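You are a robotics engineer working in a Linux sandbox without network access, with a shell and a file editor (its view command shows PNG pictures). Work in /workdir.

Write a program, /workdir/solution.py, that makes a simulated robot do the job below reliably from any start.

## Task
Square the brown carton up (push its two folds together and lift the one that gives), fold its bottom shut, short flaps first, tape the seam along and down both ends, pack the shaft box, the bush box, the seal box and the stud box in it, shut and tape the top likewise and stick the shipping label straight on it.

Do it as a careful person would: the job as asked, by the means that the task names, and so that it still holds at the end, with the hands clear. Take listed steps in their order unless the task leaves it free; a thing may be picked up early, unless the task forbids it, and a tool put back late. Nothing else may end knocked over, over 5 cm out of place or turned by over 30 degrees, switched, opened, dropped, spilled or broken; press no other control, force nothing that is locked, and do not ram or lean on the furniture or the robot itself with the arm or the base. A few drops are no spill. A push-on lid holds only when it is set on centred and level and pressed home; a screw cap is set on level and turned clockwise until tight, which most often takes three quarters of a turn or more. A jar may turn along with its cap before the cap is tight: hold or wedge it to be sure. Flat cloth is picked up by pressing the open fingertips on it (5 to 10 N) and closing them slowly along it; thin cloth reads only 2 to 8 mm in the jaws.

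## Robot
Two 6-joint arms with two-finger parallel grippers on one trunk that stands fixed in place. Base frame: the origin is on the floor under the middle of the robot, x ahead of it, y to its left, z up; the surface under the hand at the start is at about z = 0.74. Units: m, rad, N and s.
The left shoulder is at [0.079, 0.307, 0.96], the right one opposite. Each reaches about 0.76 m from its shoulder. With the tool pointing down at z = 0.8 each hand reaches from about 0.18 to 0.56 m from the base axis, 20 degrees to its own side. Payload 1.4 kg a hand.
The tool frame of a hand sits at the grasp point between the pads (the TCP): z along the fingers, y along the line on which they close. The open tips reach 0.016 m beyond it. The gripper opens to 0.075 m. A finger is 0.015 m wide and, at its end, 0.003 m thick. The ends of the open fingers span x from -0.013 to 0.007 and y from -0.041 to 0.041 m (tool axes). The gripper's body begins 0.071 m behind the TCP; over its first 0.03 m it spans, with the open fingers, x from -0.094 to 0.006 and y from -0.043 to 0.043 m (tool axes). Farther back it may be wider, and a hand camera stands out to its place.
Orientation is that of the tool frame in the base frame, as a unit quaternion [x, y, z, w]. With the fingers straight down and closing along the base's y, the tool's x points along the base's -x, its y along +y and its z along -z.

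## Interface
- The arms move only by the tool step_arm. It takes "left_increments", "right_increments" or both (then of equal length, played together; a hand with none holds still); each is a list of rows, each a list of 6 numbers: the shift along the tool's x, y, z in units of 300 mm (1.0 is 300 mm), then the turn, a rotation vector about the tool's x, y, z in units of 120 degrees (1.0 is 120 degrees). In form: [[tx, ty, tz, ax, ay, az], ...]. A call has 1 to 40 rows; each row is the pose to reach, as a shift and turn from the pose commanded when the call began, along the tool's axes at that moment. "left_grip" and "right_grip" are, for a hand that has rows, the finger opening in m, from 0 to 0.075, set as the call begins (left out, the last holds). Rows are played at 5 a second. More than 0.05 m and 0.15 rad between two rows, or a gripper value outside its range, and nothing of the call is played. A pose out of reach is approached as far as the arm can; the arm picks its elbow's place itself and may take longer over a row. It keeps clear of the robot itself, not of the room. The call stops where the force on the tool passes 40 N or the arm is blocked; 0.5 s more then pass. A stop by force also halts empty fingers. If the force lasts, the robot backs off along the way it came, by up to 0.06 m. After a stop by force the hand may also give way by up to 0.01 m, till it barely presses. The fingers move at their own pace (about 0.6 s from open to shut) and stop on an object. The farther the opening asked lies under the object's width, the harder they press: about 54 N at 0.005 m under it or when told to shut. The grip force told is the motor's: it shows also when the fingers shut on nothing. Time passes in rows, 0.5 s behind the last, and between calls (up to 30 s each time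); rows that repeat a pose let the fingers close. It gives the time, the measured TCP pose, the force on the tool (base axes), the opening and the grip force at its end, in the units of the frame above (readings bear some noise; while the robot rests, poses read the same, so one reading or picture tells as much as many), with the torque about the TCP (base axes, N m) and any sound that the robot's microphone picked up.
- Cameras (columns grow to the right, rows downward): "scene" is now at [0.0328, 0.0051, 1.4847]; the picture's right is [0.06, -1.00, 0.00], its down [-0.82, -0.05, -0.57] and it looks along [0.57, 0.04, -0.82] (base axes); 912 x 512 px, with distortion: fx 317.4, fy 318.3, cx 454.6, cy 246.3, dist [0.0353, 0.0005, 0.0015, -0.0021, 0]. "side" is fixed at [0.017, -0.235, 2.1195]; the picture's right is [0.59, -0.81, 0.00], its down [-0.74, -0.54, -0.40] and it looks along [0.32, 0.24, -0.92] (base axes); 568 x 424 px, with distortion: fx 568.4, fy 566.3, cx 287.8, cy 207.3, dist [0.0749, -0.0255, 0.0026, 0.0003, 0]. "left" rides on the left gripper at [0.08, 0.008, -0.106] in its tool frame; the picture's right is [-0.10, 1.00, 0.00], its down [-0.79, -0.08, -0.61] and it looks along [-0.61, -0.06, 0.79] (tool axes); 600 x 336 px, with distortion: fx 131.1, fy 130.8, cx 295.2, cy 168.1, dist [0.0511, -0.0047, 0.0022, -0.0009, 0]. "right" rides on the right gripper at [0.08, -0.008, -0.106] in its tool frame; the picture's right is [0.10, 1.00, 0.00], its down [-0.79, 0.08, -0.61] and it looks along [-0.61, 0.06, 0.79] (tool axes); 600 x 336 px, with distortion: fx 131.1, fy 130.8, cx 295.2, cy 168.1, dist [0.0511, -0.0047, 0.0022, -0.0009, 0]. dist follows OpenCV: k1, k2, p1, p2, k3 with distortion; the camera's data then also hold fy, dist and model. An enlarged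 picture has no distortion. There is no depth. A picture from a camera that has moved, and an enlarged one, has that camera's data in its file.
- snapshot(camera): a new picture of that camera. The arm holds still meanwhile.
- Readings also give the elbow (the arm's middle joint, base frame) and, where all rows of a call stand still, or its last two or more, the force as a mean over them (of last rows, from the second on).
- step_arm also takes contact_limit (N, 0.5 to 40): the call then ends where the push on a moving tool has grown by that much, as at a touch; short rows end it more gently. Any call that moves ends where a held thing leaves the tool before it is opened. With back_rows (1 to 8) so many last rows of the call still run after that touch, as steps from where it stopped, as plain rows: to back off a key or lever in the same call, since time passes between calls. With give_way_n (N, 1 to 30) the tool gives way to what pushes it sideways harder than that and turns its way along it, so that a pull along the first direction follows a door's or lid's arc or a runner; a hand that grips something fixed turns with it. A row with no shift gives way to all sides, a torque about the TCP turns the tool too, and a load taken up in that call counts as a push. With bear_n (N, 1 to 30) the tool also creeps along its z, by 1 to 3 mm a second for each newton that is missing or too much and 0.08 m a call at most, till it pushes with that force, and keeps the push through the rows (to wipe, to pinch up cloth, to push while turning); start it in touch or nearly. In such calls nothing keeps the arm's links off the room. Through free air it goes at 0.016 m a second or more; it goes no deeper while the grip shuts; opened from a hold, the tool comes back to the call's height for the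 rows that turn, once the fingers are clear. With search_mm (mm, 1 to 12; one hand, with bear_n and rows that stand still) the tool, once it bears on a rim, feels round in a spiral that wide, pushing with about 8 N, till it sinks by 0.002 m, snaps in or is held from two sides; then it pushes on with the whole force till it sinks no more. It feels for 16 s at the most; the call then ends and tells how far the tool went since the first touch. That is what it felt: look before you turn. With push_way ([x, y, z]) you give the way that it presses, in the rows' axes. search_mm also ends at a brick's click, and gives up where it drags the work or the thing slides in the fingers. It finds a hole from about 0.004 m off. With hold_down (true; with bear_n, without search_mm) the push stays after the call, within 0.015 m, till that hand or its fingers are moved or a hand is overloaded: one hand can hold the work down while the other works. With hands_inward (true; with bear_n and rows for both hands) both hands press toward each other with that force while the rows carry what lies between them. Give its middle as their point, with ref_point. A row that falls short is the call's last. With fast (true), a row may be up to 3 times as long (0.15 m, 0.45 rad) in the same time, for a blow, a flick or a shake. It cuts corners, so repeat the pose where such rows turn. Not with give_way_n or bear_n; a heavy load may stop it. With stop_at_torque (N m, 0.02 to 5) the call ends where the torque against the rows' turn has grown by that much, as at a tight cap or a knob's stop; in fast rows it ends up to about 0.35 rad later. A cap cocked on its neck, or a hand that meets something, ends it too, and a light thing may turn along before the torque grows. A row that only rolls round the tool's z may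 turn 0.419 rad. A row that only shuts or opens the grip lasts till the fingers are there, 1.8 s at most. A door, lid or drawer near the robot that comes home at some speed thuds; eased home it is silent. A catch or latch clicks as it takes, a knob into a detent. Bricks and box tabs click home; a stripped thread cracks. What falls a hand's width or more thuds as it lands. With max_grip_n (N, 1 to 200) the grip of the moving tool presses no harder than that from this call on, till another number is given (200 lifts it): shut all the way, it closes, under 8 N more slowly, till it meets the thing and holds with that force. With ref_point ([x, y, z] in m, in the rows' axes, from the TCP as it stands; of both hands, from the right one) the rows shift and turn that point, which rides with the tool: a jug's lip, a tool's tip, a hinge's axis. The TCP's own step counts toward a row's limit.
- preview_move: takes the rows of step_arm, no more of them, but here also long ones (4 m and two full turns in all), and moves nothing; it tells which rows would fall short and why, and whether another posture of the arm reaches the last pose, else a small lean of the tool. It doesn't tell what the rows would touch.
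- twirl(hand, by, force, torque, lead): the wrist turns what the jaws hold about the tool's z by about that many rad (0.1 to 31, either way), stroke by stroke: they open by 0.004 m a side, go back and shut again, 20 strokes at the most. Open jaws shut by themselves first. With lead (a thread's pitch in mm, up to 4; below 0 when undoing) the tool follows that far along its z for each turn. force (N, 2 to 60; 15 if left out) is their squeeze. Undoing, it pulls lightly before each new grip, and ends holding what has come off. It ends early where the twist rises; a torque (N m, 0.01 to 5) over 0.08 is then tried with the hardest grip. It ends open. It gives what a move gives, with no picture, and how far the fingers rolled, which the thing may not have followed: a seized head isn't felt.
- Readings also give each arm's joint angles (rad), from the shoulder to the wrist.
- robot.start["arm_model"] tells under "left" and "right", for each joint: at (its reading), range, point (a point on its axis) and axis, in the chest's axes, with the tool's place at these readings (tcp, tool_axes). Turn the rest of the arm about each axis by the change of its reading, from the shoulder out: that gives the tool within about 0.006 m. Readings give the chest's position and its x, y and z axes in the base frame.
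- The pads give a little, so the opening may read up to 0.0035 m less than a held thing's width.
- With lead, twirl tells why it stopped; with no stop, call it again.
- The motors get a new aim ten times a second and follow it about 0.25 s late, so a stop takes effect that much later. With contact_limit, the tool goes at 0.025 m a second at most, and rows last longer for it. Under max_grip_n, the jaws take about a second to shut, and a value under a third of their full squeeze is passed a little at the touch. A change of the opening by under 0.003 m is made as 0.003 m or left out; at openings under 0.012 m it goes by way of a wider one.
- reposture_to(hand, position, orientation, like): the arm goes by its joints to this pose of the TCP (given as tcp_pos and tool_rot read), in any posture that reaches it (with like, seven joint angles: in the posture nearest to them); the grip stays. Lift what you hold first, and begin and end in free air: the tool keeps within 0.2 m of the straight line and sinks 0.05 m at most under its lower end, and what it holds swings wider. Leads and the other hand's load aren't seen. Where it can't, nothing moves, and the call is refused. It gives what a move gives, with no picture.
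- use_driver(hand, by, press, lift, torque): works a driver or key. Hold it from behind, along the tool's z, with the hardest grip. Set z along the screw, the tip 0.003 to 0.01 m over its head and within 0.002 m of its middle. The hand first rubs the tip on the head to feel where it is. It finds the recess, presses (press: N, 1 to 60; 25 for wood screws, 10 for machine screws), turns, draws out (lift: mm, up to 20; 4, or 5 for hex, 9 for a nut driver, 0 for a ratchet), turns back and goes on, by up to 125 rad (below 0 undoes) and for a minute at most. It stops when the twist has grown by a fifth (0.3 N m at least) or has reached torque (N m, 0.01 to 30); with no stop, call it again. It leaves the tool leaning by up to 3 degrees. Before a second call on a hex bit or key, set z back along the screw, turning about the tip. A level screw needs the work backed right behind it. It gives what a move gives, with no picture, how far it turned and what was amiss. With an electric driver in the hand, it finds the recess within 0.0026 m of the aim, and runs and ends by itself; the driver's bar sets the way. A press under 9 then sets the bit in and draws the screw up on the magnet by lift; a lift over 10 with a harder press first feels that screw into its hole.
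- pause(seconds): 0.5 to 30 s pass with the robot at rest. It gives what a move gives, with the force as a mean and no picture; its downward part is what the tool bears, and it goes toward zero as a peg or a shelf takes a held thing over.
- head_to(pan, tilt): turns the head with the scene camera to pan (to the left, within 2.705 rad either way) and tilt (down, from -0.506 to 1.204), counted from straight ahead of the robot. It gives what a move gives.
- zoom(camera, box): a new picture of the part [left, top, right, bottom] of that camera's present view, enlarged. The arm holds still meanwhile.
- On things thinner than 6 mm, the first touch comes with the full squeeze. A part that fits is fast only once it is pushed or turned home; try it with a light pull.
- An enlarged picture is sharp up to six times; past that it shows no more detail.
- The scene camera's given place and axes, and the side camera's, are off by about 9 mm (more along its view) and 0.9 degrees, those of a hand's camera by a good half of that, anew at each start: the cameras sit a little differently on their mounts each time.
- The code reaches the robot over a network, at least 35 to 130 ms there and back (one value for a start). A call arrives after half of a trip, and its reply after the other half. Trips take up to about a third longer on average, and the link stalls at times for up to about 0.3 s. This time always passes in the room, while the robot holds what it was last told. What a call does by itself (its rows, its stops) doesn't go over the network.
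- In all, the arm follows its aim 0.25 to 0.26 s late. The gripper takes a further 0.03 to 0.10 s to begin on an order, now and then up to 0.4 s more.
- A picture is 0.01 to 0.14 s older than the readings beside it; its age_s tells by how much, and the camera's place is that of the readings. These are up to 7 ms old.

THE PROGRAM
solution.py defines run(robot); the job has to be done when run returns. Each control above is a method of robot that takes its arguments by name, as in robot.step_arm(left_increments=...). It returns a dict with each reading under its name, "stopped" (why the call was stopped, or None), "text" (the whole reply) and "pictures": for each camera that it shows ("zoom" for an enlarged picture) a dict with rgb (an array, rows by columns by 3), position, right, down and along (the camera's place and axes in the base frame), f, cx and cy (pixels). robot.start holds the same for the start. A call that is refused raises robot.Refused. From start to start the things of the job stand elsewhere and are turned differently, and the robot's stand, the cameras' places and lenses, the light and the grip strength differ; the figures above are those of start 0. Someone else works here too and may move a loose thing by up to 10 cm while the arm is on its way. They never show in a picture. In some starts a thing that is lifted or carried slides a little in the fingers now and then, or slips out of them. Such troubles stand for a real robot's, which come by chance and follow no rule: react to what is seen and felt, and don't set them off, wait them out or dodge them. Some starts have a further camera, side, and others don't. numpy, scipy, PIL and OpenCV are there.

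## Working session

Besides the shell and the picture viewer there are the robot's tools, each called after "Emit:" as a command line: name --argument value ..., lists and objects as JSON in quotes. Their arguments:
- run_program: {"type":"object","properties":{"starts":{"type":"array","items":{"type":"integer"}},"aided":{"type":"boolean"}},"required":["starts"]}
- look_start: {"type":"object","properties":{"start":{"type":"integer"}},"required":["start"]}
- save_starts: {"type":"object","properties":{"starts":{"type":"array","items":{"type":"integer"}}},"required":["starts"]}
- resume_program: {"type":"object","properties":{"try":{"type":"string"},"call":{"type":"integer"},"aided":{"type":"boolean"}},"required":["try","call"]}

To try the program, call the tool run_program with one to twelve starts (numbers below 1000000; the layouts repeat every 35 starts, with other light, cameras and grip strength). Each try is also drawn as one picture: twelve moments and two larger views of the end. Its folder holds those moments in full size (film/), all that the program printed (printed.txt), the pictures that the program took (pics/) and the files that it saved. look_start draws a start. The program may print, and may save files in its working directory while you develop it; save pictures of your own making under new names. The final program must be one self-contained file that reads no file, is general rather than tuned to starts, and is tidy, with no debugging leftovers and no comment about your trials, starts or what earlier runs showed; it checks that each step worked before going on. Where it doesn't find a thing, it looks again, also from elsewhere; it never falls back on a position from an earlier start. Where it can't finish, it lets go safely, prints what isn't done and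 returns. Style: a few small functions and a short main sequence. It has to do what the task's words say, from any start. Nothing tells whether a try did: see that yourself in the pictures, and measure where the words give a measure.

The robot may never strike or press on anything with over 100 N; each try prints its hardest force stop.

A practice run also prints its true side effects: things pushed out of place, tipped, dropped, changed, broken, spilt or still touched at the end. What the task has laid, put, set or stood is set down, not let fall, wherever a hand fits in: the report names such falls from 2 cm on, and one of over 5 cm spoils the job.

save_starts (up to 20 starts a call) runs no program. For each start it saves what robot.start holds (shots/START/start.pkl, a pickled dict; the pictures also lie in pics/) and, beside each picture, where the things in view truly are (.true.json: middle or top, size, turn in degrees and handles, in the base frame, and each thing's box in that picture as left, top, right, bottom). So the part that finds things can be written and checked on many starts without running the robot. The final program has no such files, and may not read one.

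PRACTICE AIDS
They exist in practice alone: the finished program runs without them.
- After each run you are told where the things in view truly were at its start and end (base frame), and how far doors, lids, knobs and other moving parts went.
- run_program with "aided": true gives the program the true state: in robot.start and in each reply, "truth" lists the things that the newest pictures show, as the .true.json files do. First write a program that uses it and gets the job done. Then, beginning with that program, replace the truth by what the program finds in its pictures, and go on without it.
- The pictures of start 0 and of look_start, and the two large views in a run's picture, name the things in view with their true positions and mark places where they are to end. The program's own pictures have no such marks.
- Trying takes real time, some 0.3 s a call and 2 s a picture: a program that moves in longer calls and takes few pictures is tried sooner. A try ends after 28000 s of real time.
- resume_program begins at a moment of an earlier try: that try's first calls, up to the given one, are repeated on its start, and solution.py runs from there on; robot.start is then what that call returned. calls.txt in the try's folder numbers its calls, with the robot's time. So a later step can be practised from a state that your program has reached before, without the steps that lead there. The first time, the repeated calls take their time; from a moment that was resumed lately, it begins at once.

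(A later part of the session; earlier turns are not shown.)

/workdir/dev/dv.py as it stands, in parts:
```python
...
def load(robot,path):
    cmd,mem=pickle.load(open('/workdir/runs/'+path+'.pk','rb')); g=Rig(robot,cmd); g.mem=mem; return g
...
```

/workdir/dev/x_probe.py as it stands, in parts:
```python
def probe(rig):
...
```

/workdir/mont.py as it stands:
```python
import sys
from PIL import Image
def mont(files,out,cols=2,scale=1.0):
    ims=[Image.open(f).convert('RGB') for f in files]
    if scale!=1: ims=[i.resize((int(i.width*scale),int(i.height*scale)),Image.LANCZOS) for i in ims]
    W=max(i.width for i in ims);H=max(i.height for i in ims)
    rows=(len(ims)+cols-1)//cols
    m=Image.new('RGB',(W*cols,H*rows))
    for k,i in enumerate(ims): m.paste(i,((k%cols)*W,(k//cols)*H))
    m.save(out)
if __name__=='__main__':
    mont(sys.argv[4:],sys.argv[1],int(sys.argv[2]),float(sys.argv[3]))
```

Emit:
run_program --starts '[15,14,19,3,32]' --aided true

```text
start 15: the program ran to its end; ended at 286 s after 143 calls; force stops 2, the hardest at 40 N; side effects: none; picture: runs/070_start15/film.png
truly, at the start (base frame, m): shaft box middle [0.595, 0.473, 0.765], turned -133.0 degrees; brown carton inside top [0.365, 0.245, 0.828], turned -90.0 degrees; bush box middle [0.411, 0.516, 0.757], turned -74.0 degrees; seal box middle [0.301, 0.45, 0.753], turned -110.0 degrees; stud box middle [0.303, 0.558, 0.754], turned -137.0 degrees; shipping label middle [0.365, -0.31, 0.815], turned -90.0 degrees; brown carton back bottom flap middle [0.316, 0.075, 0.752], turned to 0.0 degrees (shut 90.0, open 0.0); brown carton left bottom flap middle [0.32, 0.28, 0.749], turned to 0.0 degrees (shut 90.0, open 0.0); brown carton back wall middle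 [0.41, 0.075, 0.752], turned to 178.0 degrees (shut 90.0, open 0.0); brown carton front bottom flap middle [0.316, 0.245, 0.742], turned to 0.0 degrees (shut 90.0, open 0.0); brown carton left wall middle [0.41, 0.28, 0.749], turned to 2.0 degrees (shut 90.0, open 0.0); red tape gun middle [0.429, -0.151, 0.769], turned 2.0 degrees; brown carton left top flap middle [0.5, 0.28, 0.749], turned to 0.0 degrees (shut 90.0, open 0.0); brown carton back top flap middle [0.504, 0.075, 0.752], turned to 0.0 degrees (shut 90.0, open 0.0); brown carton front top flap middle [0.504, 0.245, 0.742], turned to 0.0 degrees (shut 90.0, open 0.0); label feeder middle [0.391, -0.31, 0.777], turned -90.0 degrees
truly, at the end (base frame, m): shaft box middle [0.595, 0.473, 0.765], turned -133.0 degrees; brown carton inside top [0.281, 0.381, 0.828], turned -97.0 degrees; bush box middle [0.433, 0.527, 0.757], turned -79.0 degrees; seal box middle [0.37, 0.628, 0.753], turned 152.0 degrees; stud box middle [0.303, 0.558, 0.754], turned -137.0 degrees; shipping label middle [0.365, -0.31, 0.815], turned -90.0 degrees; brown carton left wall middle [0.33, 0.41, 0.749], turned to 2.0 degrees (shut 90.0, open 0.0); brown carton left bottom flap middle [0.24, 0.421, 0.748], turned to 0.3 degrees (shut 90.0, open 0.0); brown carton left top flap middle [0.419, 0.399, 0.748], turned to 0.3 degrees (shut 90.0, open 0.0); brown carton front bottom flap middle [0.232, 0.387, 0.742], turned to 0.0 degrees (shut 90.0, open 0.0); brown carton front top flap middle [0.418, 0.364, 0.742], turned to 0.0 degrees (shut 90.0, open 0.0); brown carton right top flap middle [0.389, 0.161, 0.745], turned to -0.1 degrees (shut 90.0, open 0.0); brown carton back top flap middle [0.397, 0.195, 0.751], turned to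 0.4 degrees (shut 90.0, open 0.0); brown carton right wall middle [0.3, 0.172, 0.745], turned to 2.0 degrees (shut 90.0, open 0.0); brown carton back wall middle [0.304, 0.207, 0.752], turned to 178.0 degrees (shut 90.0, open 0.0); brown carton back bottom flap middle [0.211, 0.218, 0.751], turned to 0.4 degrees (shut 90.0, open 0.0)
truly, parts that move: brown carton back bottom flap turns from 90 (shut) to 0 (open) degrees: 0 at the start, 0 to 0.4 on the way, 0.4 at the end; brown carton left bottom flap turns from 90 (shut) to 0 (open) degrees: 0 at the start, 0 to 0.3 on the way, 0.3 at the end; brown carton back wall turns from 90 (shut) to 0 (open) degrees: 178 at the start, 178 to 178 on the way, 178 at the end; brown carton front bottom flap turns from 90 (shut) to 0 (open) degrees: 0 at the start, 0 to 0 on the way, 0 at the end; brown carton left wall turns from 90 (shut) to 0 (open) degrees: 2 at the start, 2 to 2 on the way, 2 at the end; brown carton left top flap turns from 90 (shut) to 0 (open) degrees: 0 at the start, 0 to 0.3 on the way, 0.3 at the end; brown carton back top flap turns from 90 (shut) to 0 (open) degrees: 0 at the start, 0 to 0.4 on the way, 0.4 at the end; brown carton front top flap turns from 90 (shut) to 0 (open) degrees: 0 at the start, 0 to 0.1 on the way, 0 at the end

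start 14: the program ran to its end; ended at 247 s after 142 calls; force stops 0; side effects: spares carton left is still touched; picture: runs/070_start14/film.png
truly, at the start (base frame, m): shaft box middle [0.576, 0.382, 0.765], turned -171.0 degrees; brown carton inside top [0.401, 0.21, 0.828], turned -117.0 degrees; bush box middle [0.375, 0.497, 0.757], turned 113.0 degrees; seal box middle [0.524, 0.498, 0.753], turned -69.0 degrees; stud box middle [0.381, 0.392, 0.754], turned -59.0 degrees; shipping label middle [0.299, -0.366, 0.815], turned -81.0 degrees; brown carton back bottom flap middle [0.279, 0.082, 0.752], turned to 0.0 degrees (shut 90.0, open 0.0); brown carton back wall middle [0.363, 0.039, 0.752], turned to 178.0 degrees (shut 90.0, open 0.0); brown carton back top flap middle [0.446, -0.004, 0.752], turned to 0.0 degrees (shut 90.0, open 0.0); brown carton left bottom flap middle [0.377, 0.262, 0.749], turned to 0.0 degrees (shut 90.0, open 0.0); brown carton front bottom flap middle [0.357, 0.233, 0.742], turned to 0.0 degrees (shut 90.0, open 0.0); red tape gun middle [0.444, -0.16, 0.769], turned -6.0 degrees; brown carton left wall middle [0.457, 0.221, 0.749], turned to 2.0 degrees (shut 90.0, open 0.0); brown carton front top flap middle [0.524, 0.147, 0.742], turned to 0.0 degrees (shut 90.0, open 0.0); brown carton left top flap middle [0.537, 0.18, 0.749], turned to 0.0 degrees (shut 90.0, open 0.0); label feeder middle [0.325, -0.362, 0.777], turned -81.0 degrees
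truly, at the end (base frame, m): brown carton middle [0.508, 0.141, 0.742], turned -107.0 degrees; shaft box middle [0.576, 0.382, 0.765], turned -171.0 degrees; brown carton inside top [0.466, 0.154, 0.828], turned -107.0 degrees; bush box middle [0.375, 0.497, 0.757], turned 113.0 degrees; seal box middle [0.524, 0.498, 0.753], turned -69.0 degrees; stud box middle [0.422, 0.425, 0.754], turned 29.0 degrees; shipping label middle [0.299, -0.366, 0.815], turned -81.0 degrees; brown carton left wall middle [0.519, 0.175, 0.749], turned to 2.0 degrees (shut 90.0, open 0.0); brown carton left bottom flap middle [0.432, 0.201, 0.749], turned to -0.6 degrees (shut 90.0, open 0.0); brown carton front bottom flap middle [0.419, 0.168, 0.742], turned to 0.9 degrees (shut 90.0, open 0.0); brown carton left top flap middle [0.605, 0.149, 0.749], turned to -0.2 degrees (shut 90.0, open 0.0); brown carton front top flap middle [0.598, 0.115, 0.742], turned to 0.1 degrees (shut 90.0, open 0.0); brown carton right top flap middle [0.536, -0.081, 0.745], turned to -0.0 degrees (shut 90.0, open 0.0); brown carton right wall middle [0.45, -0.055, 0.745], turned to 2.0 degrees (shut 90.0, open 0.0); brown carton back top flap middle [0.55, -0.048, 0.751], turned to 0.2 degrees (shut 90.0, open 0.0); brown carton back wall middle [0.46, -0.021, 0.752], turned to 178.0 degrees (shut 90.0, open 0.0)
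truly, parts that move: brown carton back bottom flap turns from 90 (shut) to 0 (open) degrees: 0 at the start, -1.1 to 0.2 on the way, -0.5 at the end; brown carton back wall turns from 90 (shut) to 0 (open) degrees: 178 at the start, 178 to 178 on the way, 178 at the end; brown carton back top flap turns from 90 (shut) to 0 (open) degrees: 0 at the start, -0.4 to 0.5 on the way, 0.2 at the end; brown carton left bottom flap turns from 90 (shut) to 0 (open) degrees: 0 at the start, -0.8 to 0.3 on the way, -0.6 at the end; brown carton front bottom flap turns from 90 (shut) to 0 (open) degrees: 0 at the start, 0 to 1.2 on the way, 0.9 at the end; brown carton left wall turns from 90 (shut) to 0 (open) degrees: 2 at the start, 2 to 2 on the way, 2 at the end; brown carton front top flap turns from 90 (shut) to 0 (open) degrees: 0 at the start, -0.8 to 1.7 on the way, 0.1 at the end; brown carton left top flap turns from 90 (shut) to 0 (open) degrees: 0 at the start, -1.3 to 0.1 on the way, -0.2 at the end

start 19: the program ran to its end; ended at 206 s after 115 calls; force stops 0; side effects: spares carton right is still touched; picture: runs/070_start19/film.png
truly, at the start (base frame, m): brown carton middle [0.409, 0.086, 0.742], turned -83.0 degrees; shaft box middle [0.605, 0.214, 0.765], turned 2.0 degrees; brown carton inside top [0.364, 0.08, 0.828], turned -83.0 degrees; bush box middle [0.577, 0.379, 0.757], turned -39.0 degrees; seal box middle [0.347, 0.277, 0.753], turned -97.0 degrees; stud box middle [0.424, 0.415, 0.754], turned -112.0 degrees; shipping label middle [0.495, -0.45, 0.815], turned -90.0 degrees; brown carton back bottom flap middle [0.336, -0.095, 0.752], turned to 0.0 degrees (shut 90.0, open 0.0); brown carton front bottom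 flap middle [0.315, 0.074, 0.742], turned to 0.0 degrees (shut 90.0, open 0.0); brown carton back wall middle [0.43, -0.083, 0.752], turned to 178.0 degrees (shut 90.0, open 0.0); brown carton left bottom flap middle [0.315, 0.109, 0.749], turned to 0.0 degrees (shut 90.0, open 0.0); brown carton left wall middle [0.404, 0.12, 0.749], turned to 2.0 degrees (shut 90.0, open 0.0); brown carton back top flap middle [0.523, -0.071, 0.752], turned to 0.0 degrees (shut 90.0, open 0.0); red tape gun middle [0.41, -0.273, 0.769], turned -10.0 degrees; brown carton front top flap middle [0.502, 0.097, 0.742], turned to 0.0 degrees (shut 90.0, open 0.0); brown carton left top flap middle [0.493, 0.132, 0.749], turned to 0.0 degrees (shut 90.0, open 0.0)
truly, at the end (base frame, m): brown carton middle [0.469, -0.04, 0.767], turned -86.0 degrees; shaft box middle [0.605, 0.214, 0.765], turned 2.0 degrees; brown carton inside top [0.423, -0.025, 0.852], turned -86.0 degrees; bush box middle [0.577, 0.379, 0.757], turned -39.0 degrees; seal box middle [0.302, 0.274, 0.753], turned 1.0 degrees; stud box middle [0.424, 0.415, 0.754], turned -112.0 degrees; shipping label middle [0.495, -0.451, 0.815], turned -90.0 degrees; brown carton right wall middle [0.482, -0.24, 0.814], turned to 2.0 degrees (shut 90.0, open 0.0); brown carton back wall middle [0.48, -0.204, 0.813], turned to 178.0 degrees (shut 90.0, open 0.0); brown carton right bottom flap middle [0.392, -0.246, 0.814], turned to 0.1 degrees (shut 90.0, open 0.0); brown carton left wall middle [0.466, -0.005, 0.766], turned to 2.0 degrees (shut 90.0, open 0.0); brown carton back bottom flap middle [0.386, -0.21, 0.813], turned to 0.0 degrees (shut 90.0, open 0.0); brown carton back top flap middle [0.573, -0.198, 0.812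], turned to 0.4 degrees (shut 90.0, open 0.0); brown carton left top flap middle [0.556, 0.002, 0.767], turned to -0.6 degrees (shut 90.0, open 0.0); brown carton left bottom flap middle [0.377, -0.011, 0.766], turned to 0.2 degrees (shut 90.0, open 0.0); label feeder middle [0.521, -0.451, 0.777], turned -90.0 degrees
truly, parts that move: brown carton back bottom flap turns from 90 (shut) to 0 (open) degrees: 0 at the start, -0.1 to 0.4 on the way, 0 at the end; brown carton front bottom flap turns from 90 (shut) to 0 (open) degrees: 0 at the start, 0 to 0.1 on the way, 0 at the end; brown carton back wall turns from 90 (shut) to 0 (open) degrees: 178 at the start, 178 to 178 on the way, 178 at the end; brown carton left bottom flap turns from 90 (shut) to 0 (open) degrees: 0 at the start, 0 to 0.2 on the way, 0.2 at the end; brown carton left wall turns from 90 (shut) to 0 (open) degrees: 2 at the start, 2 to 2 on the way, 2 at the end; brown carton back top flap turns from 90 (shut) to 0 (open) degrees: 0 at the start, 0 to 0.4 on the way, 0.4 at the end; brown carton front top flap turns from 90 (shut) to 0 (open) degrees: 0 at the start, 0 to 1.3 on the way, 0.8 at the end; brown carton left top flap turns from 90 (shut) to 0 (open) degrees: 0 at the start, -1 to 0.1 on the way, -0.6 at the end

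start 3: the program ran to its end; ended at 369 s after 149 calls; force stops 0; side effects: spares carton left bottom is still touched; sp gun is still touched; spares carton right bottom is still touched; picture: runs/070_start3/film.png
truly, at the start (base frame, m): brown carton middle [0.436, 0.145, 0.742], turned -78.0 degrees; shaft box middle [0.618, 0.419, 0.765], turned 118.0 degrees; brown carton inside top [0.392, 0.136, 0.828], turned -78.0 degrees; bush box middle [0.628, 0.264, 0.757], turned 91.0 degrees; seal box middle [0.397, 0.472, 0.753], turned -53.0 degrees; stud box middle [0.478, 0.339, 0.754], turned -141.0 degrees; shipping label middle [0.476, -0.45, 0.815], turned -97.0 degrees; brown carton back bottom flap middle [0.379, -0.04, 0.752], turned to 0.0 degrees (shut 90.0, open 0.0); brown carton front bottom flap middle [0.344, 0.126, 0.742], turned to 0.0 degrees (shut 90.0, open 0.0); brown carton left bottom flap middle [0.34, 0.161, 0.749], turned to 0.0 degrees (shut 90.0, open 0.0); brown carton back wall middle [0.471, -0.021, 0.752], turned to 178.0 degrees (shut 90.0, open 0.0); brown carton left wall middle [0.428, 0.18, 0.749], turned to 2.0 degrees (shut 90.0, open 0.0); brown carton back top flap middle [0.563, -0.001, 0.752], turned to 0.0 degrees (shut 90.0, open 0.0); red tape gun middle [0.466, -0.233, 0.769], turned 4.0 degrees; brown carton front top flap middle [0.527, 0.165, 0.742], turned to 0.0 degrees (shut 90.0, open 0.0); brown carton left top flap middle [0.516, 0.198, 0.749], turned to 0.0 degrees (shut 90.0, open 0.0)
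truly, at the end (base frame, m): brown carton middle [0.27, 0.021, 0.968], turned -23.0 degrees; shaft box middle [0.618, 0.419, 0.765], turned 118.0 degrees; brown carton inside top [0.28, 0.113, 0.999], turned -23.0 degrees; bush box middle [0.628, 0.264, 0.757], turned 91.0 degrees; seal box middle [0.387, 0.46, 0.753], turned -54.0 degrees; stud box middle [0.548, 0.376, 0.754], turned 121.0 degrees; shipping label middle [0.476, -0.45, 0.815], turned -97.0 degrees; brown carton right wall middle [0.392, 0.065, 1.045], turned to 89.9 degrees (shut 90.0, open 0.0); brown carton back top flap middle [0.397, 0.15, 0.891], turned to 1.1 degrees (shut 90.0, open 0.0); red tape gun middle [0.446, 0.03, 1.057], turned -30.0 degrees; brown carton right bottom flap middle [0.364, 0.077, 1.037], turned to 139.9 degrees (shut 90.0, open 0.0); brown carton left top flap middle [0.274, 0.109, 0.818], turned to 1.2 degrees (shut 90.0, open 0.0); brown carton back wall middle [0.343, 0.179, 0.962], turned to 90.1 degrees (shut 90.0, open 0.0); brown carton left wall middle [0.221, 0.136, 0.886], turned to 89.9 degrees (shut 90.0, open 0.0); brown carton left bottom flap middle [0.225, 0.137, 0.949], turned to 90.4 degrees (shut 90.0, open 0.0); brown carton front top flap middle [0.325, -0.006, 0.897], turned to 0.2 degrees (shut 90.0, open 0.0)
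truly, parts that move: brown carton back bottom flap turns from 90 (shut) to 0 (open) degrees: 0 at the start, -1.4 to 40 on the way, 16.2 at the end; brown carton front bottom flap turns from 90 (shut) to 0 (open) degrees: 0 at the start, 0 to 8 on the way, 1.5 at the end; brown carton left bottom flap turns from 90 (shut) to 0 (open) degrees: 0 at the start, 0 to 144.3 on the way, 90.4 at the end; brown carton back wall turns from 90 (shut) to 0 (open) degrees: 178 at the start, 45.5 to 178 on the way, 90.1 at the end; brown carton left wall turns from 90 (shut) to 0 (open) degrees: 2 at the start, 2 to 134.5 on the way, 89.9 at the end; brown carton back top flap turns from 90 (shut) to 0 (open) degrees: 0 at the start, -0.4 to 1.1 on the way, 1.1 at the end; brown carton front top flap turns from 90 (shut) to 0 (open) degrees: 0 at the start, -0.4 to 0.5 on the way, 0.2 at the end; brown carton left top flap turns from 90 (shut) to 0 (open) degrees: 0 at the start, 0 to 2.8 on the way, 1.2 at the end

start 32: the program ran to its end; ended at 29 s after 156 calls; force stops 0; side effects: none; picture: runs/070_start32/film.png
truly, at the start (base frame, m): shaft box middle [0.541, 0.229, 0.765], turned 96.0 degrees; brown carton inside top [0.315, 0.195, 0.828], turned -90.0 degrees; bush box middle [0.572, 0.427, 0.757], turned 75.0 degrees; seal box middle [0.315, 0.433, 0.753], turned -105.0 degrees; stud box middle [0.237, 0.507, 0.754], turned -72.0 degrees; shipping label middle [0.315, -0.36, 0.815], turned -90.0 degrees; brown carton back bottom flap middle [0.266, 0.025, 0.752], turned to 0.0 degrees (shut 90.0, open 0.0); brown carton back wall middle [0.36, 0.025, 0.752], turned to 178.0 degrees (shut 90.0, open 0.0); brown carton back top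 flap middle [0.454, 0.025, 0.752], turned to 0.0 degrees (shut 90.0, open 0.0); brown carton front bottom flap middle [0.266, 0.195, 0.742], turned to 0.0 degrees (shut 90.0, open 0.0); red tape gun middle [0.379, -0.201, 0.769], turned 2.0 degrees; brown carton left bottom flap middle [0.27, 0.23, 0.749], turned to 0.0 degrees (shut 90.0, open 0.0); brown carton left wall middle [0.36, 0.23, 0.749], turned to 2.0 degrees (shut 90.0, open 0.0); brown carton front top flap middle [0.454, 0.195, 0.742], turned to 0.0 degrees (shut 90.0, open 0.0); brown carton left top flap middle [0.45, 0.23, 0.749], turned to 0.0 degrees (shut 90.0, open 0.0); label feeder middle [0.341, -0.36, 0.777], turned -90.0 degrees
truly, at the end (base frame, m): brown carton middle [0.36, 0.195, 0.742], turned -90.0 degrees; shaft box middle [0.541, 0.229, 0.765], turned 96.0 degrees; brown carton inside top [0.315, 0.195, 0.828], turned -90.0 degrees; bush box middle [0.572, 0.427, 0.757], turned 75.0 degrees; seal box middle [0.315, 0.433, 0.753], turned -105.0 degrees; stud box middle [0.237, 0.507, 0.754], turned -72.0 degrees; shipping label middle [0.315, -0.36, 0.815], turned -90.0 degrees; label feeder middle [0.341, -0.36, 0.777], turned -90.0 degrees
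truly, parts that move: brown carton back bottom flap turns from 90 (shut) to 0 (open) degrees: 0 at the start, 0 to 0 on the way, 0 at the end; brown carton back wall turns from 90 (shut) to 0 (open) degrees: 178 at the start, 178 to 178 on the way, 178 at the end; brown carton back top flap turns from 90 (shut) to 0 (open) degrees: 0 at the start, 0 to 0 on the way, 0 at the end; brown carton front bottom flap turns from 90 (shut) to 0 (open) degrees: 0 at the start, 0 to 0 on the way, 0 at the end; brown carton left bottom flap turns from 90 (shut) to 0 (open) degrees: 0 at the start, 0 to 0 on the way, 0 at the end; brown carton left wall turns from 90 (shut) to 0 (open) degrees: 2 at the start, 2 to 2 on the way, 2 at the end; brown carton front top flap turns from 90 (shut) to 0 (open) degrees: 0 at the start, 0 to 0 on the way, 0 at the end; brown carton left top flap turns from 90 (shut) to 0 (open) degrees: 0 at the start, 0 to 0 on the way, 0 at the end
```

```bash
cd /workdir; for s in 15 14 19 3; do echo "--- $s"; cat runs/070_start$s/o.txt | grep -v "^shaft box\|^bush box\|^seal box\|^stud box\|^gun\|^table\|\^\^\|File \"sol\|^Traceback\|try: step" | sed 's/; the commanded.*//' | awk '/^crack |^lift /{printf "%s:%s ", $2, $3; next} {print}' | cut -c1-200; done
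```

```text
--- 15
== 0 looking over the table: call 0 t 0 cpu 0 real 0
carton flat [0.41  0.247] 0.748 -0.0 bw=178
== 1 readying the tape gun: call 6 t 9 cpu 0 real 27
  STOP 17 None ["row 1 (row 1: the arm can't take that pose from this posture; short by 0.0 m and 0.052 rad)"]
== 2 clearing the table: call 50 t 101 cpu 3 real 311
carton flat [0.41  0.247] 0.749 -0.0 bw=178
carton flat [0.381 0.196] 0.748 18.1 bw=178
carton flat [0.389 0.194] 0.748 14.5 bw=178
== 3 squaring the carton: call 78 t 174 cpu 14 real 538
carton flat [0.39  0.192] 0.746 14.5 
23:2.0 23:2.0 23:2.0 15:2.0 11:2.0 8:2.0 cracked 2.0
11:2.0 16:2.0 22:2.0 30:2.0 45:2.0 carton flat [0.367 0.264] 0.748 11.0 bw=178
23:2.0 23:2.0 23:2.0 15:2.0 11:2.0 8:2.0 cracked 2.0
  STOP 113 stopped in row 2 (right hand): the force on the tool passed its limit at 40 N (the readings are from []
11:2.0 16:2.0 22:2.0 30:2.0 45:2.0 carton flat [0.353 0.323] 0.748 7.5 bw=178
23:2.0 23:2.0 23:2.0   STOP 128 stopped in row 2 (left hand): the arm was blocked
15:2.0 11:2.0 8:2.0 cracked 2.0
  STOP 133 stopped in row 4 (right hand): the force on the tool passed its limit at 40 N (the readings are from []
11:2.0 16:2.0 22:2.0 30:2.0 45:2.0 carton flat [0.325 0.378] 0.748 -6.9 bw=178
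    crack_open(rig, C, height)
    rig.travel(hand, T, 0)
    raise Trouble('a place is out of reach')
<run_path>.Trouble: a place is out of reach

--- 14
== 0 looking over the table: call 0 t 0 cpu 0 real 0
carton flat [0.442 0.192] 0.748 -27.3 bw=178
== 1 readying the tape gun: call 6 t 9 cpu 0 real 27
== 2 clearing the table: call 30 t 53 cpu 1 real 165
carton flat [0.443 0.192] 0.748 -28.1 bw=178
carton flat [0.434 0.03 ] 0.748 2.9 bw=178
== 3 squaring the carton: call 50 t 106 cpu 11 real 312
carton flat [0.434 0.029] 0.748 2.9 bw=178
23:2.0 23:2.0 23:2.0 15:2.0 11:2.0 8:2.0 cracked 2.0
11:2.0 16:2.0 22:2.0 30:2.0 45:2.0   STOP 71 stopped in row 4 (right hand): the held thing left the tool
carton flat [0.442 0.   ] 0.783 1.1 bw=178
23:2.0 23:2.0 23:2.0 15:2.0 11:2.0 8:2.0 cracked 2.0
11:2.0 16:2.0 22:2.0 30:2.0 45:2.0   STOP 91 stopped in row 20 (right hand): the held thing left the tool
carton flat [ 0.509 -0.027] 0.748 -12.7 bw=178
  STOP 97 None ['row 2 (row 2: joint 4 at its end (1 is at the shoulder); short by 0.005 m and 0.017 rad)']
23:2.0 23:2.0 23:2.0 15:2.0 11:2.0 8:2.0   STOP 104 None ["row 2 (row 2: the arm can't take that pose from this posture; short by 0.008 m and 0.017 rad)"]
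cracked 2.0
11:2.0 16:2.0 22:2.0 30:2.0 45:2.0   STOP 113 None ["row 2 (row 2: the arm can't take that pose from this posture; short by 0.006 m and 0.0 rad)"]
  STOP 114 None ["row 2 (row 2: the arm can't take that pose from this posture; short by 0.007 m and 0.017 rad)"]
  STOP 115 None ["row 1 (row 1: the arm can't take that pose from this posture; short by 0.005 m and 0.0 rad)"]
  STOP 116 None ["row 2 (row 2: the arm can't take that pose from this posture; short by 0.009 m and 0.017 rad)"]
carton flat [0.522 0.054] 0.748 -13.3 bw=178
  STOP 121 None ['row 2 (row 2: joint 4 at its end (1 is at the shoulder); short by 0.009 m and 0.017 rad)']
23:2.0 23:2.0 23:2.0 15:2.0 11:2.0 8:2.0   STOP 128 None ["row 1 (row 1: the arm can't take that pose from this posture; short by 0.01 m and 0.017 rad)"]
cracked 2.0
11:2.0 16:2.0 22:2.0 30:2.0 45:2.0   STOP 137 None ["row 1 (row 1: the arm can't take that pose from this posture; short by 0.006 m and 0.0 rad)"]
  STOP 138 None ["row 1 (row 1: the arm can't take that pose from this posture; short by 0.007 m and 0.017 rad)"]
  STOP 139 None ["row 1 (row 1: the arm can't take that pose from this posture; short by 0.005 m and 0.0 rad)"]
  STOP 140 None ["row 1 (row 1: the arm can't take that pose from this posture; short by 0.006 m and 0.0 rad)"]
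    raise Trouble('the carton would not open')
<run_path>.Trouble: the carton would not open

--- 19
== 0 looking over the table: call 0 t 0 cpu 0 real 0
carton flat [0.409 0.088] 0.748 6.9 bw=178
== 1 readying the tape gun: call 6 t 8 cpu 0 real 25
== 2 clearing the table: call 30 t 50 cpu 2 real 161
carton flat [0.409 0.088] 0.748 6.9 bw=178
carton flat [0.398 0.068] 0.748 12.7 bw=178
== 3 squaring the carton: call 49 t 97 cpu 9 real 289
carton flat [0.398 0.068] 0.748 12.7 bw=178
23:2.0 23:2.0 23:2.0 15:2.0 11:2.0 8:2.0 cracked 2.0
11:2.0 16:2.0 22:2.0 30:2.0 45:2.0   STOP 70 stopped in row 5 (right hand): the held thing left the tool
carton flat [0.411 0.032] 0.791 10.4 bw=178
23:2.0 23:2.0 23:2.0 15:2.0 11:2.0 8:2.0 cracked 2.0
11:2.0 16:2.0 22:2.0 30:2.0 45:2.0   STOP 91 stopped in row 5 (right hand): the held thing left the tool
carton flat [ 0.444 -0.001] 0.794 5.7 bw=178
23:2.0 23:2.0 23:2.0 15:2.0 11:2.0 8:2.0 cracked 2.0
11:2.0 16:2.0 22:2.0 30:2.0 45:2.0   STOP 112 stopped in row 5 (right hand): the held thing left the tool
carton flat [ 0.468 -0.035] 0.792 4.0 bw=178
    crack_open(rig, C, height)
    rig.travel(hand, T, 0)
    raise Trouble('a place is out of reach')
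<run_path>.Trouble: a place is out of reach

--- 3
== 0 looking over the table: call 0 t 0 cpu 0 real 0
carton flat [0.435 0.147] 0.748 12.1 bw=178
== 1 readying the tape gun: call 6 t 8 cpu 0 real 23
== 2 clearing the table: call 31 t 54 cpu 2 real 178
carton flat [0.435 0.147] 0.748 12.1 bw=178
== 3 squaring the carton: call 42 t 83 cpu 11 real 266
carton flat [0.435 0.146] 0.746 12.1 
23:3.3 23:5.8 23:12.9 15:27.7 11:14.3 8:13.7 cracked 3.3
11:16.0 16:19.4 22:24.1 30:32.5 45:41.0 75:50.5   STOP 63 stopped in row 4 (right hand): the held thing left the tool
105:107.8 120:123.3 130:133.6 square 92.3
== 4 turning it bottom up: call 70 t 164 cpu 11 real 538
carton lying [0.435 0.148] 0.827 11.0 bw=88 lw=92 rw=92
turn 1 0.008828860464404809 {'right': -75, 'left': -60}
== 5 folding the short bottom flaps: call 77 t 182 cpu 12 real 614
carton bottom open [ 0.448 -0.   ] 0.876 -1.6 bw=90 lw=90 rw=90
== 6 folding the long bottom flaps: call 83 t 239 cpu 12 real 814
carton bottom open [0.446 0.001] 0.876 -1.5 bw=90 lbf=88 lw=90 rbf=89
carton bottom open [ 0.473 -0.029] 0.876 53.6 bw=92 lbf=88 lw=88 rbf=89 rw=88
== 7 taping the bottom: call 122 t 321 cpu 13 real 1041
carton bottom ajar [0.509 0.042] 0.876 80.6 bbf=16 bw=89 lbf=88 lw=91 rbf=89 rw=91
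carton bottom shut [0.395 0.058] 0.919 77.9 bbf=16 bw=89 lbf=142 lw=91 rbf=89
roll (-0.17, -0.06, -3) (0, 0) ('true [ -3.943 -180.244 -67.739] read [  0.101 -174.938 -64.032]', array([2., 4.])) 
roll (-0.137, -0.06, -3) (0, 0) ('true [  1.298 -153.195 -57.141] read [  5.039 -147.359 -54.726]', array([ 3., 25.])) 
roll (-0.137, -0.06, -3) (6, 0) ('true [ -1.612 -108.375 -66.758] read [ 2.487 -97.845 -62.55 ]', array([ 4., 44.])) 
roll (-0.137, -0.003, -3) (6, 0) ('true [ -3.655 -93.752 -16.105] read [ -1.043 -85.002 -10.012]', array([ 4., 72.])) 
roll (-0.133, 0.009, -3) (4, -4) ('true [ -8.938 -89.956 -18.109] read [ -6.778 -82.821 -13.636]', array([ 4., 76.])) 
roll (-0.02, 0.0125, -15) (0, -7) ('true [-35.622 -59.604 -30.561] read [-34.455 -48.835 -29.697]', array([-1., 78.])) 
  STOP 148 None ['row 2 (row 2: the arm would meet the other arm; short by 0.026 m and 0.105 rad)']
    ('taping the bottom', lambda rig: tape(rig, 'bottom')),
    hold_down(rig, C, end, side_hold(rig, C, end)[1], 0.03, (0.04, 0.01))
    rig.travel('left', press_on(C, end, *hold, heights[0]), opening)
    raise Trouble('an arm was stopped on its way')
<run_path>.Trouble: an arm was stopped on its way
```

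```bash
cd /workdir; python3 - <<'EOF'
import pickle,re,numpy as np
P=pickle.load(open('/workdir/runs/070_start32/probe.pk','rb'))
rows=sorted((round(c*1000), int("robot's body" in t), int('row 3' in t and "robot's body" in t[t.index('row 3'):])) for T,c,t in P)
print(''.join(f"{c}{'B' if b3 else 'b' if b else ''} " for c,b,b3 in rows)); print(P[0][2][:300])
EOF
```

```text
-19 -19 -18b -18B -17 -17 -17B -17B -16 -16 -15 -14B -14B -14B -13 -13 -13B -12B -12B -11 -11 -11 -11B -11B -10 -9 -9B -9B -8B -7 -7 -7B -6 -4 -4 -4 -4 -4B -4B -3 -3 -3 -2 -1 -1 -1 -1B 0 0 1 1 3 4 4 5 5B 6 6B 7 7 7B 8 8 10 10 11 11 11B 12 12 12 12 12 12B 13 13 13 14 14 14 15 15 16 16 16 16 17 17 18 18 18 18 19 19 19 19 20 21 21 21 22 23 23 23 23 23 24 24 24 24 25 25 26 26 26 26B 27 28 28 28 28 29 29 29 30 31 32 32 32 33 34 34 34 35 35 35 35 35 36 36 36 37 37B 39 39 39 39 40 40 40 
right hand would fall short: row 3 (row 3: the arm would meet the robot's body; short by 0.007 m and 0.0 rad; no clear posture reaches the last pose from here; it does with the tool turned by [-0.209, 0.0, -0.157] rad about the base axes)
```

```bash
cd /workdir && python3 mont.py v/a.png 3 0.55 runs/070_start15/fail.png runs/070_start14/fail.png runs/070_start19/fail.png $(ls runs/070_start3/film/* | tail -4 | head -3); ls runs/070_start3/film runs/070_start3/pics | tr '\n' ' '; sed -n 30,50p runs/070_start15/calls.txt | tr '\n' ';' | cut -c1-300; grep "^gun" runs/070_start15/o.txt
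```

```text
runs/070_start3/film: 00_0s.png 01_14s.png 02_32s.png 03_63s.png 04_80s.png 05_99s.png 06_111s.png 07_158s.png 08_197s.png 09_269s.png 10_336s.png 11_369s.png  runs/070_start3/pics: 000_left.json 000_left.png 000_right.json 000_right.png 000_scene.json 000_scene.png 000_side.json 000_side.png 005_scene.json 005_scene.png 006_zoom.json 006_zoom.png 007_zoom.json 007_zoom.png 008_zoom.json 008_zoom.png 023_zoom.json 023_zoom.png 039_zoom.json 039_zoom.png 054_zoom.json 054_zoom.png 090_zoom.json 090_zoom.png 099_zoom.json 099_zoom.png 108_zoom.json 108_zoom.png 122_zoom.json 122_zoom.png 150_zoom.json 150_zoom.png 156_zoom.json 156_zoom.png 165_zoom.json 165_zoom.png 170_zoom.json 170_zoom.png 178_scene.json 178_scene.png 30 58.6 s step_arm;31 59.5 s step_arm;32 60.7 s step_arm;33 62.3 s step_arm;34 64.1 s step_arm;35 65.5 s step_arm;36 67.1 s step_arm;37 68.5 s step_arm;38 75.8 s step_arm;39 75.9 s zoom;40 83.0 s step_arm;41 83.9 s step_arm;42 84.9 s step_arm;43 86.3 s step_arm;44 87.5 s step_arm;45 94.8 s step_arm;
gun [0.429, -0.151, 0.769] 2.0 0
gun [0.429, -0.151, 0.769] 2.0 0
gun [0.366, 0.029, 0.779] -41.0 2
gun [0.386, 0.04, 0.779] -47.0 2
gun [0.387, 0.038, 0.779] -49.0 2
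```

View /workdir/v/a.png

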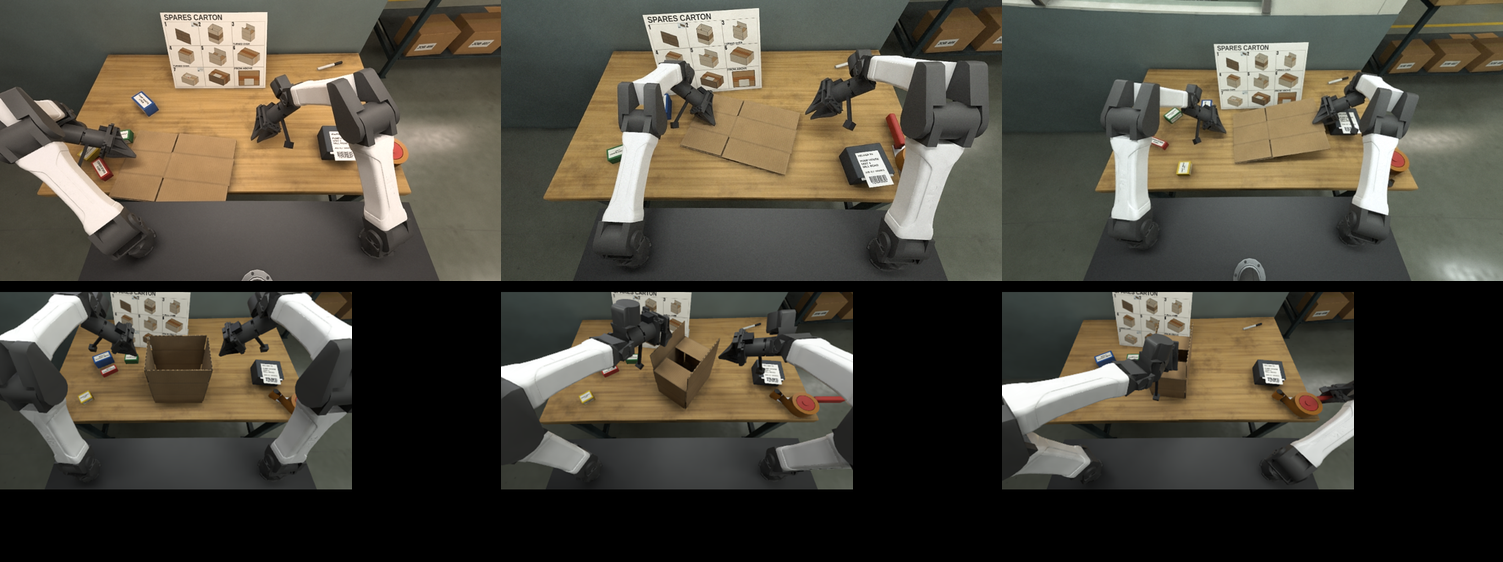

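```bash
cd /workdir && ls && wc -l src/*.py dev/*.py && cat build.py
```

```text
build.py
dev
mont.py
pics
runs
shots
solution.py
src
start0
tools_ov.py
v
   254 src/a_kin.py
   137 src/b_rig.py
    48 src/c_things.py
    72 src/d_see.py
   813 src/e_job.py
    77 dev/aid.py
    21 dev/col.py
    37 dev/debug.py
   101 dev/dry.py
   146 dev/dv.py
    86 dev/ex.py
    69 dev/kin.py
    13 dev/lib.py
    31 dev/ov.py
    30 dev/plan.py
    18 dev/tops.py
    14 dev/x_data.py
     5 dev/x_label.py
    13 dev/x_probe.py
    10 dev/x_t.py
  1995 total
"""build.py final | [aid] [RUN FIRST] [to LAST] [+file]"""
import sys, glob, pickle, re
a = sys.argv[1:]
parts = sorted(glob.glob('/workdir/src/*.py'))
text = lambda fs: ''.join(open(f).read() for f in fs)
if a == ['final']:
    s = re.sub(r'^ *log\(.*\n', '', text(parts), flags=re.M)
else:
    extra = [x[1:] for x in a if x[0] == '+']; a = [x for x in a if x[0] != '+']
    aid = 'aid' in a; a = [x for x in a if x != 'aid']; last = 99
    if 'to' in a: last = int(a[a.index('to') + 1]); a = a[:a.index('to')]
    run = glob.glob(f'/workdir/runs/{int(a[0]):03d}_*')[0].split('/')[-1] if a else None; first = int(a[1]) if a else 0
    k = next(i for i, f in enumerate(parts) if 'e_job' in f)
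    s = text(parts[:k] + ['/workdir/dev/aid.py'] * aid + parts[k:] + ['/workdir/dev/debug.py'] + extra) + f'FROM, FIRST, LAST = {run!r}, {first}, min({last}, len(STEPS) - 1)\n'
    if run: print(run, 'call', pickle.loads(pickle.load(open(f'/workdir/runs/{run}/steps.pk', 'rb'))[first])['n'])
open('/workdir/solution.py', 'w').write(s); compile(s, 'solution.py', 'exec')
```

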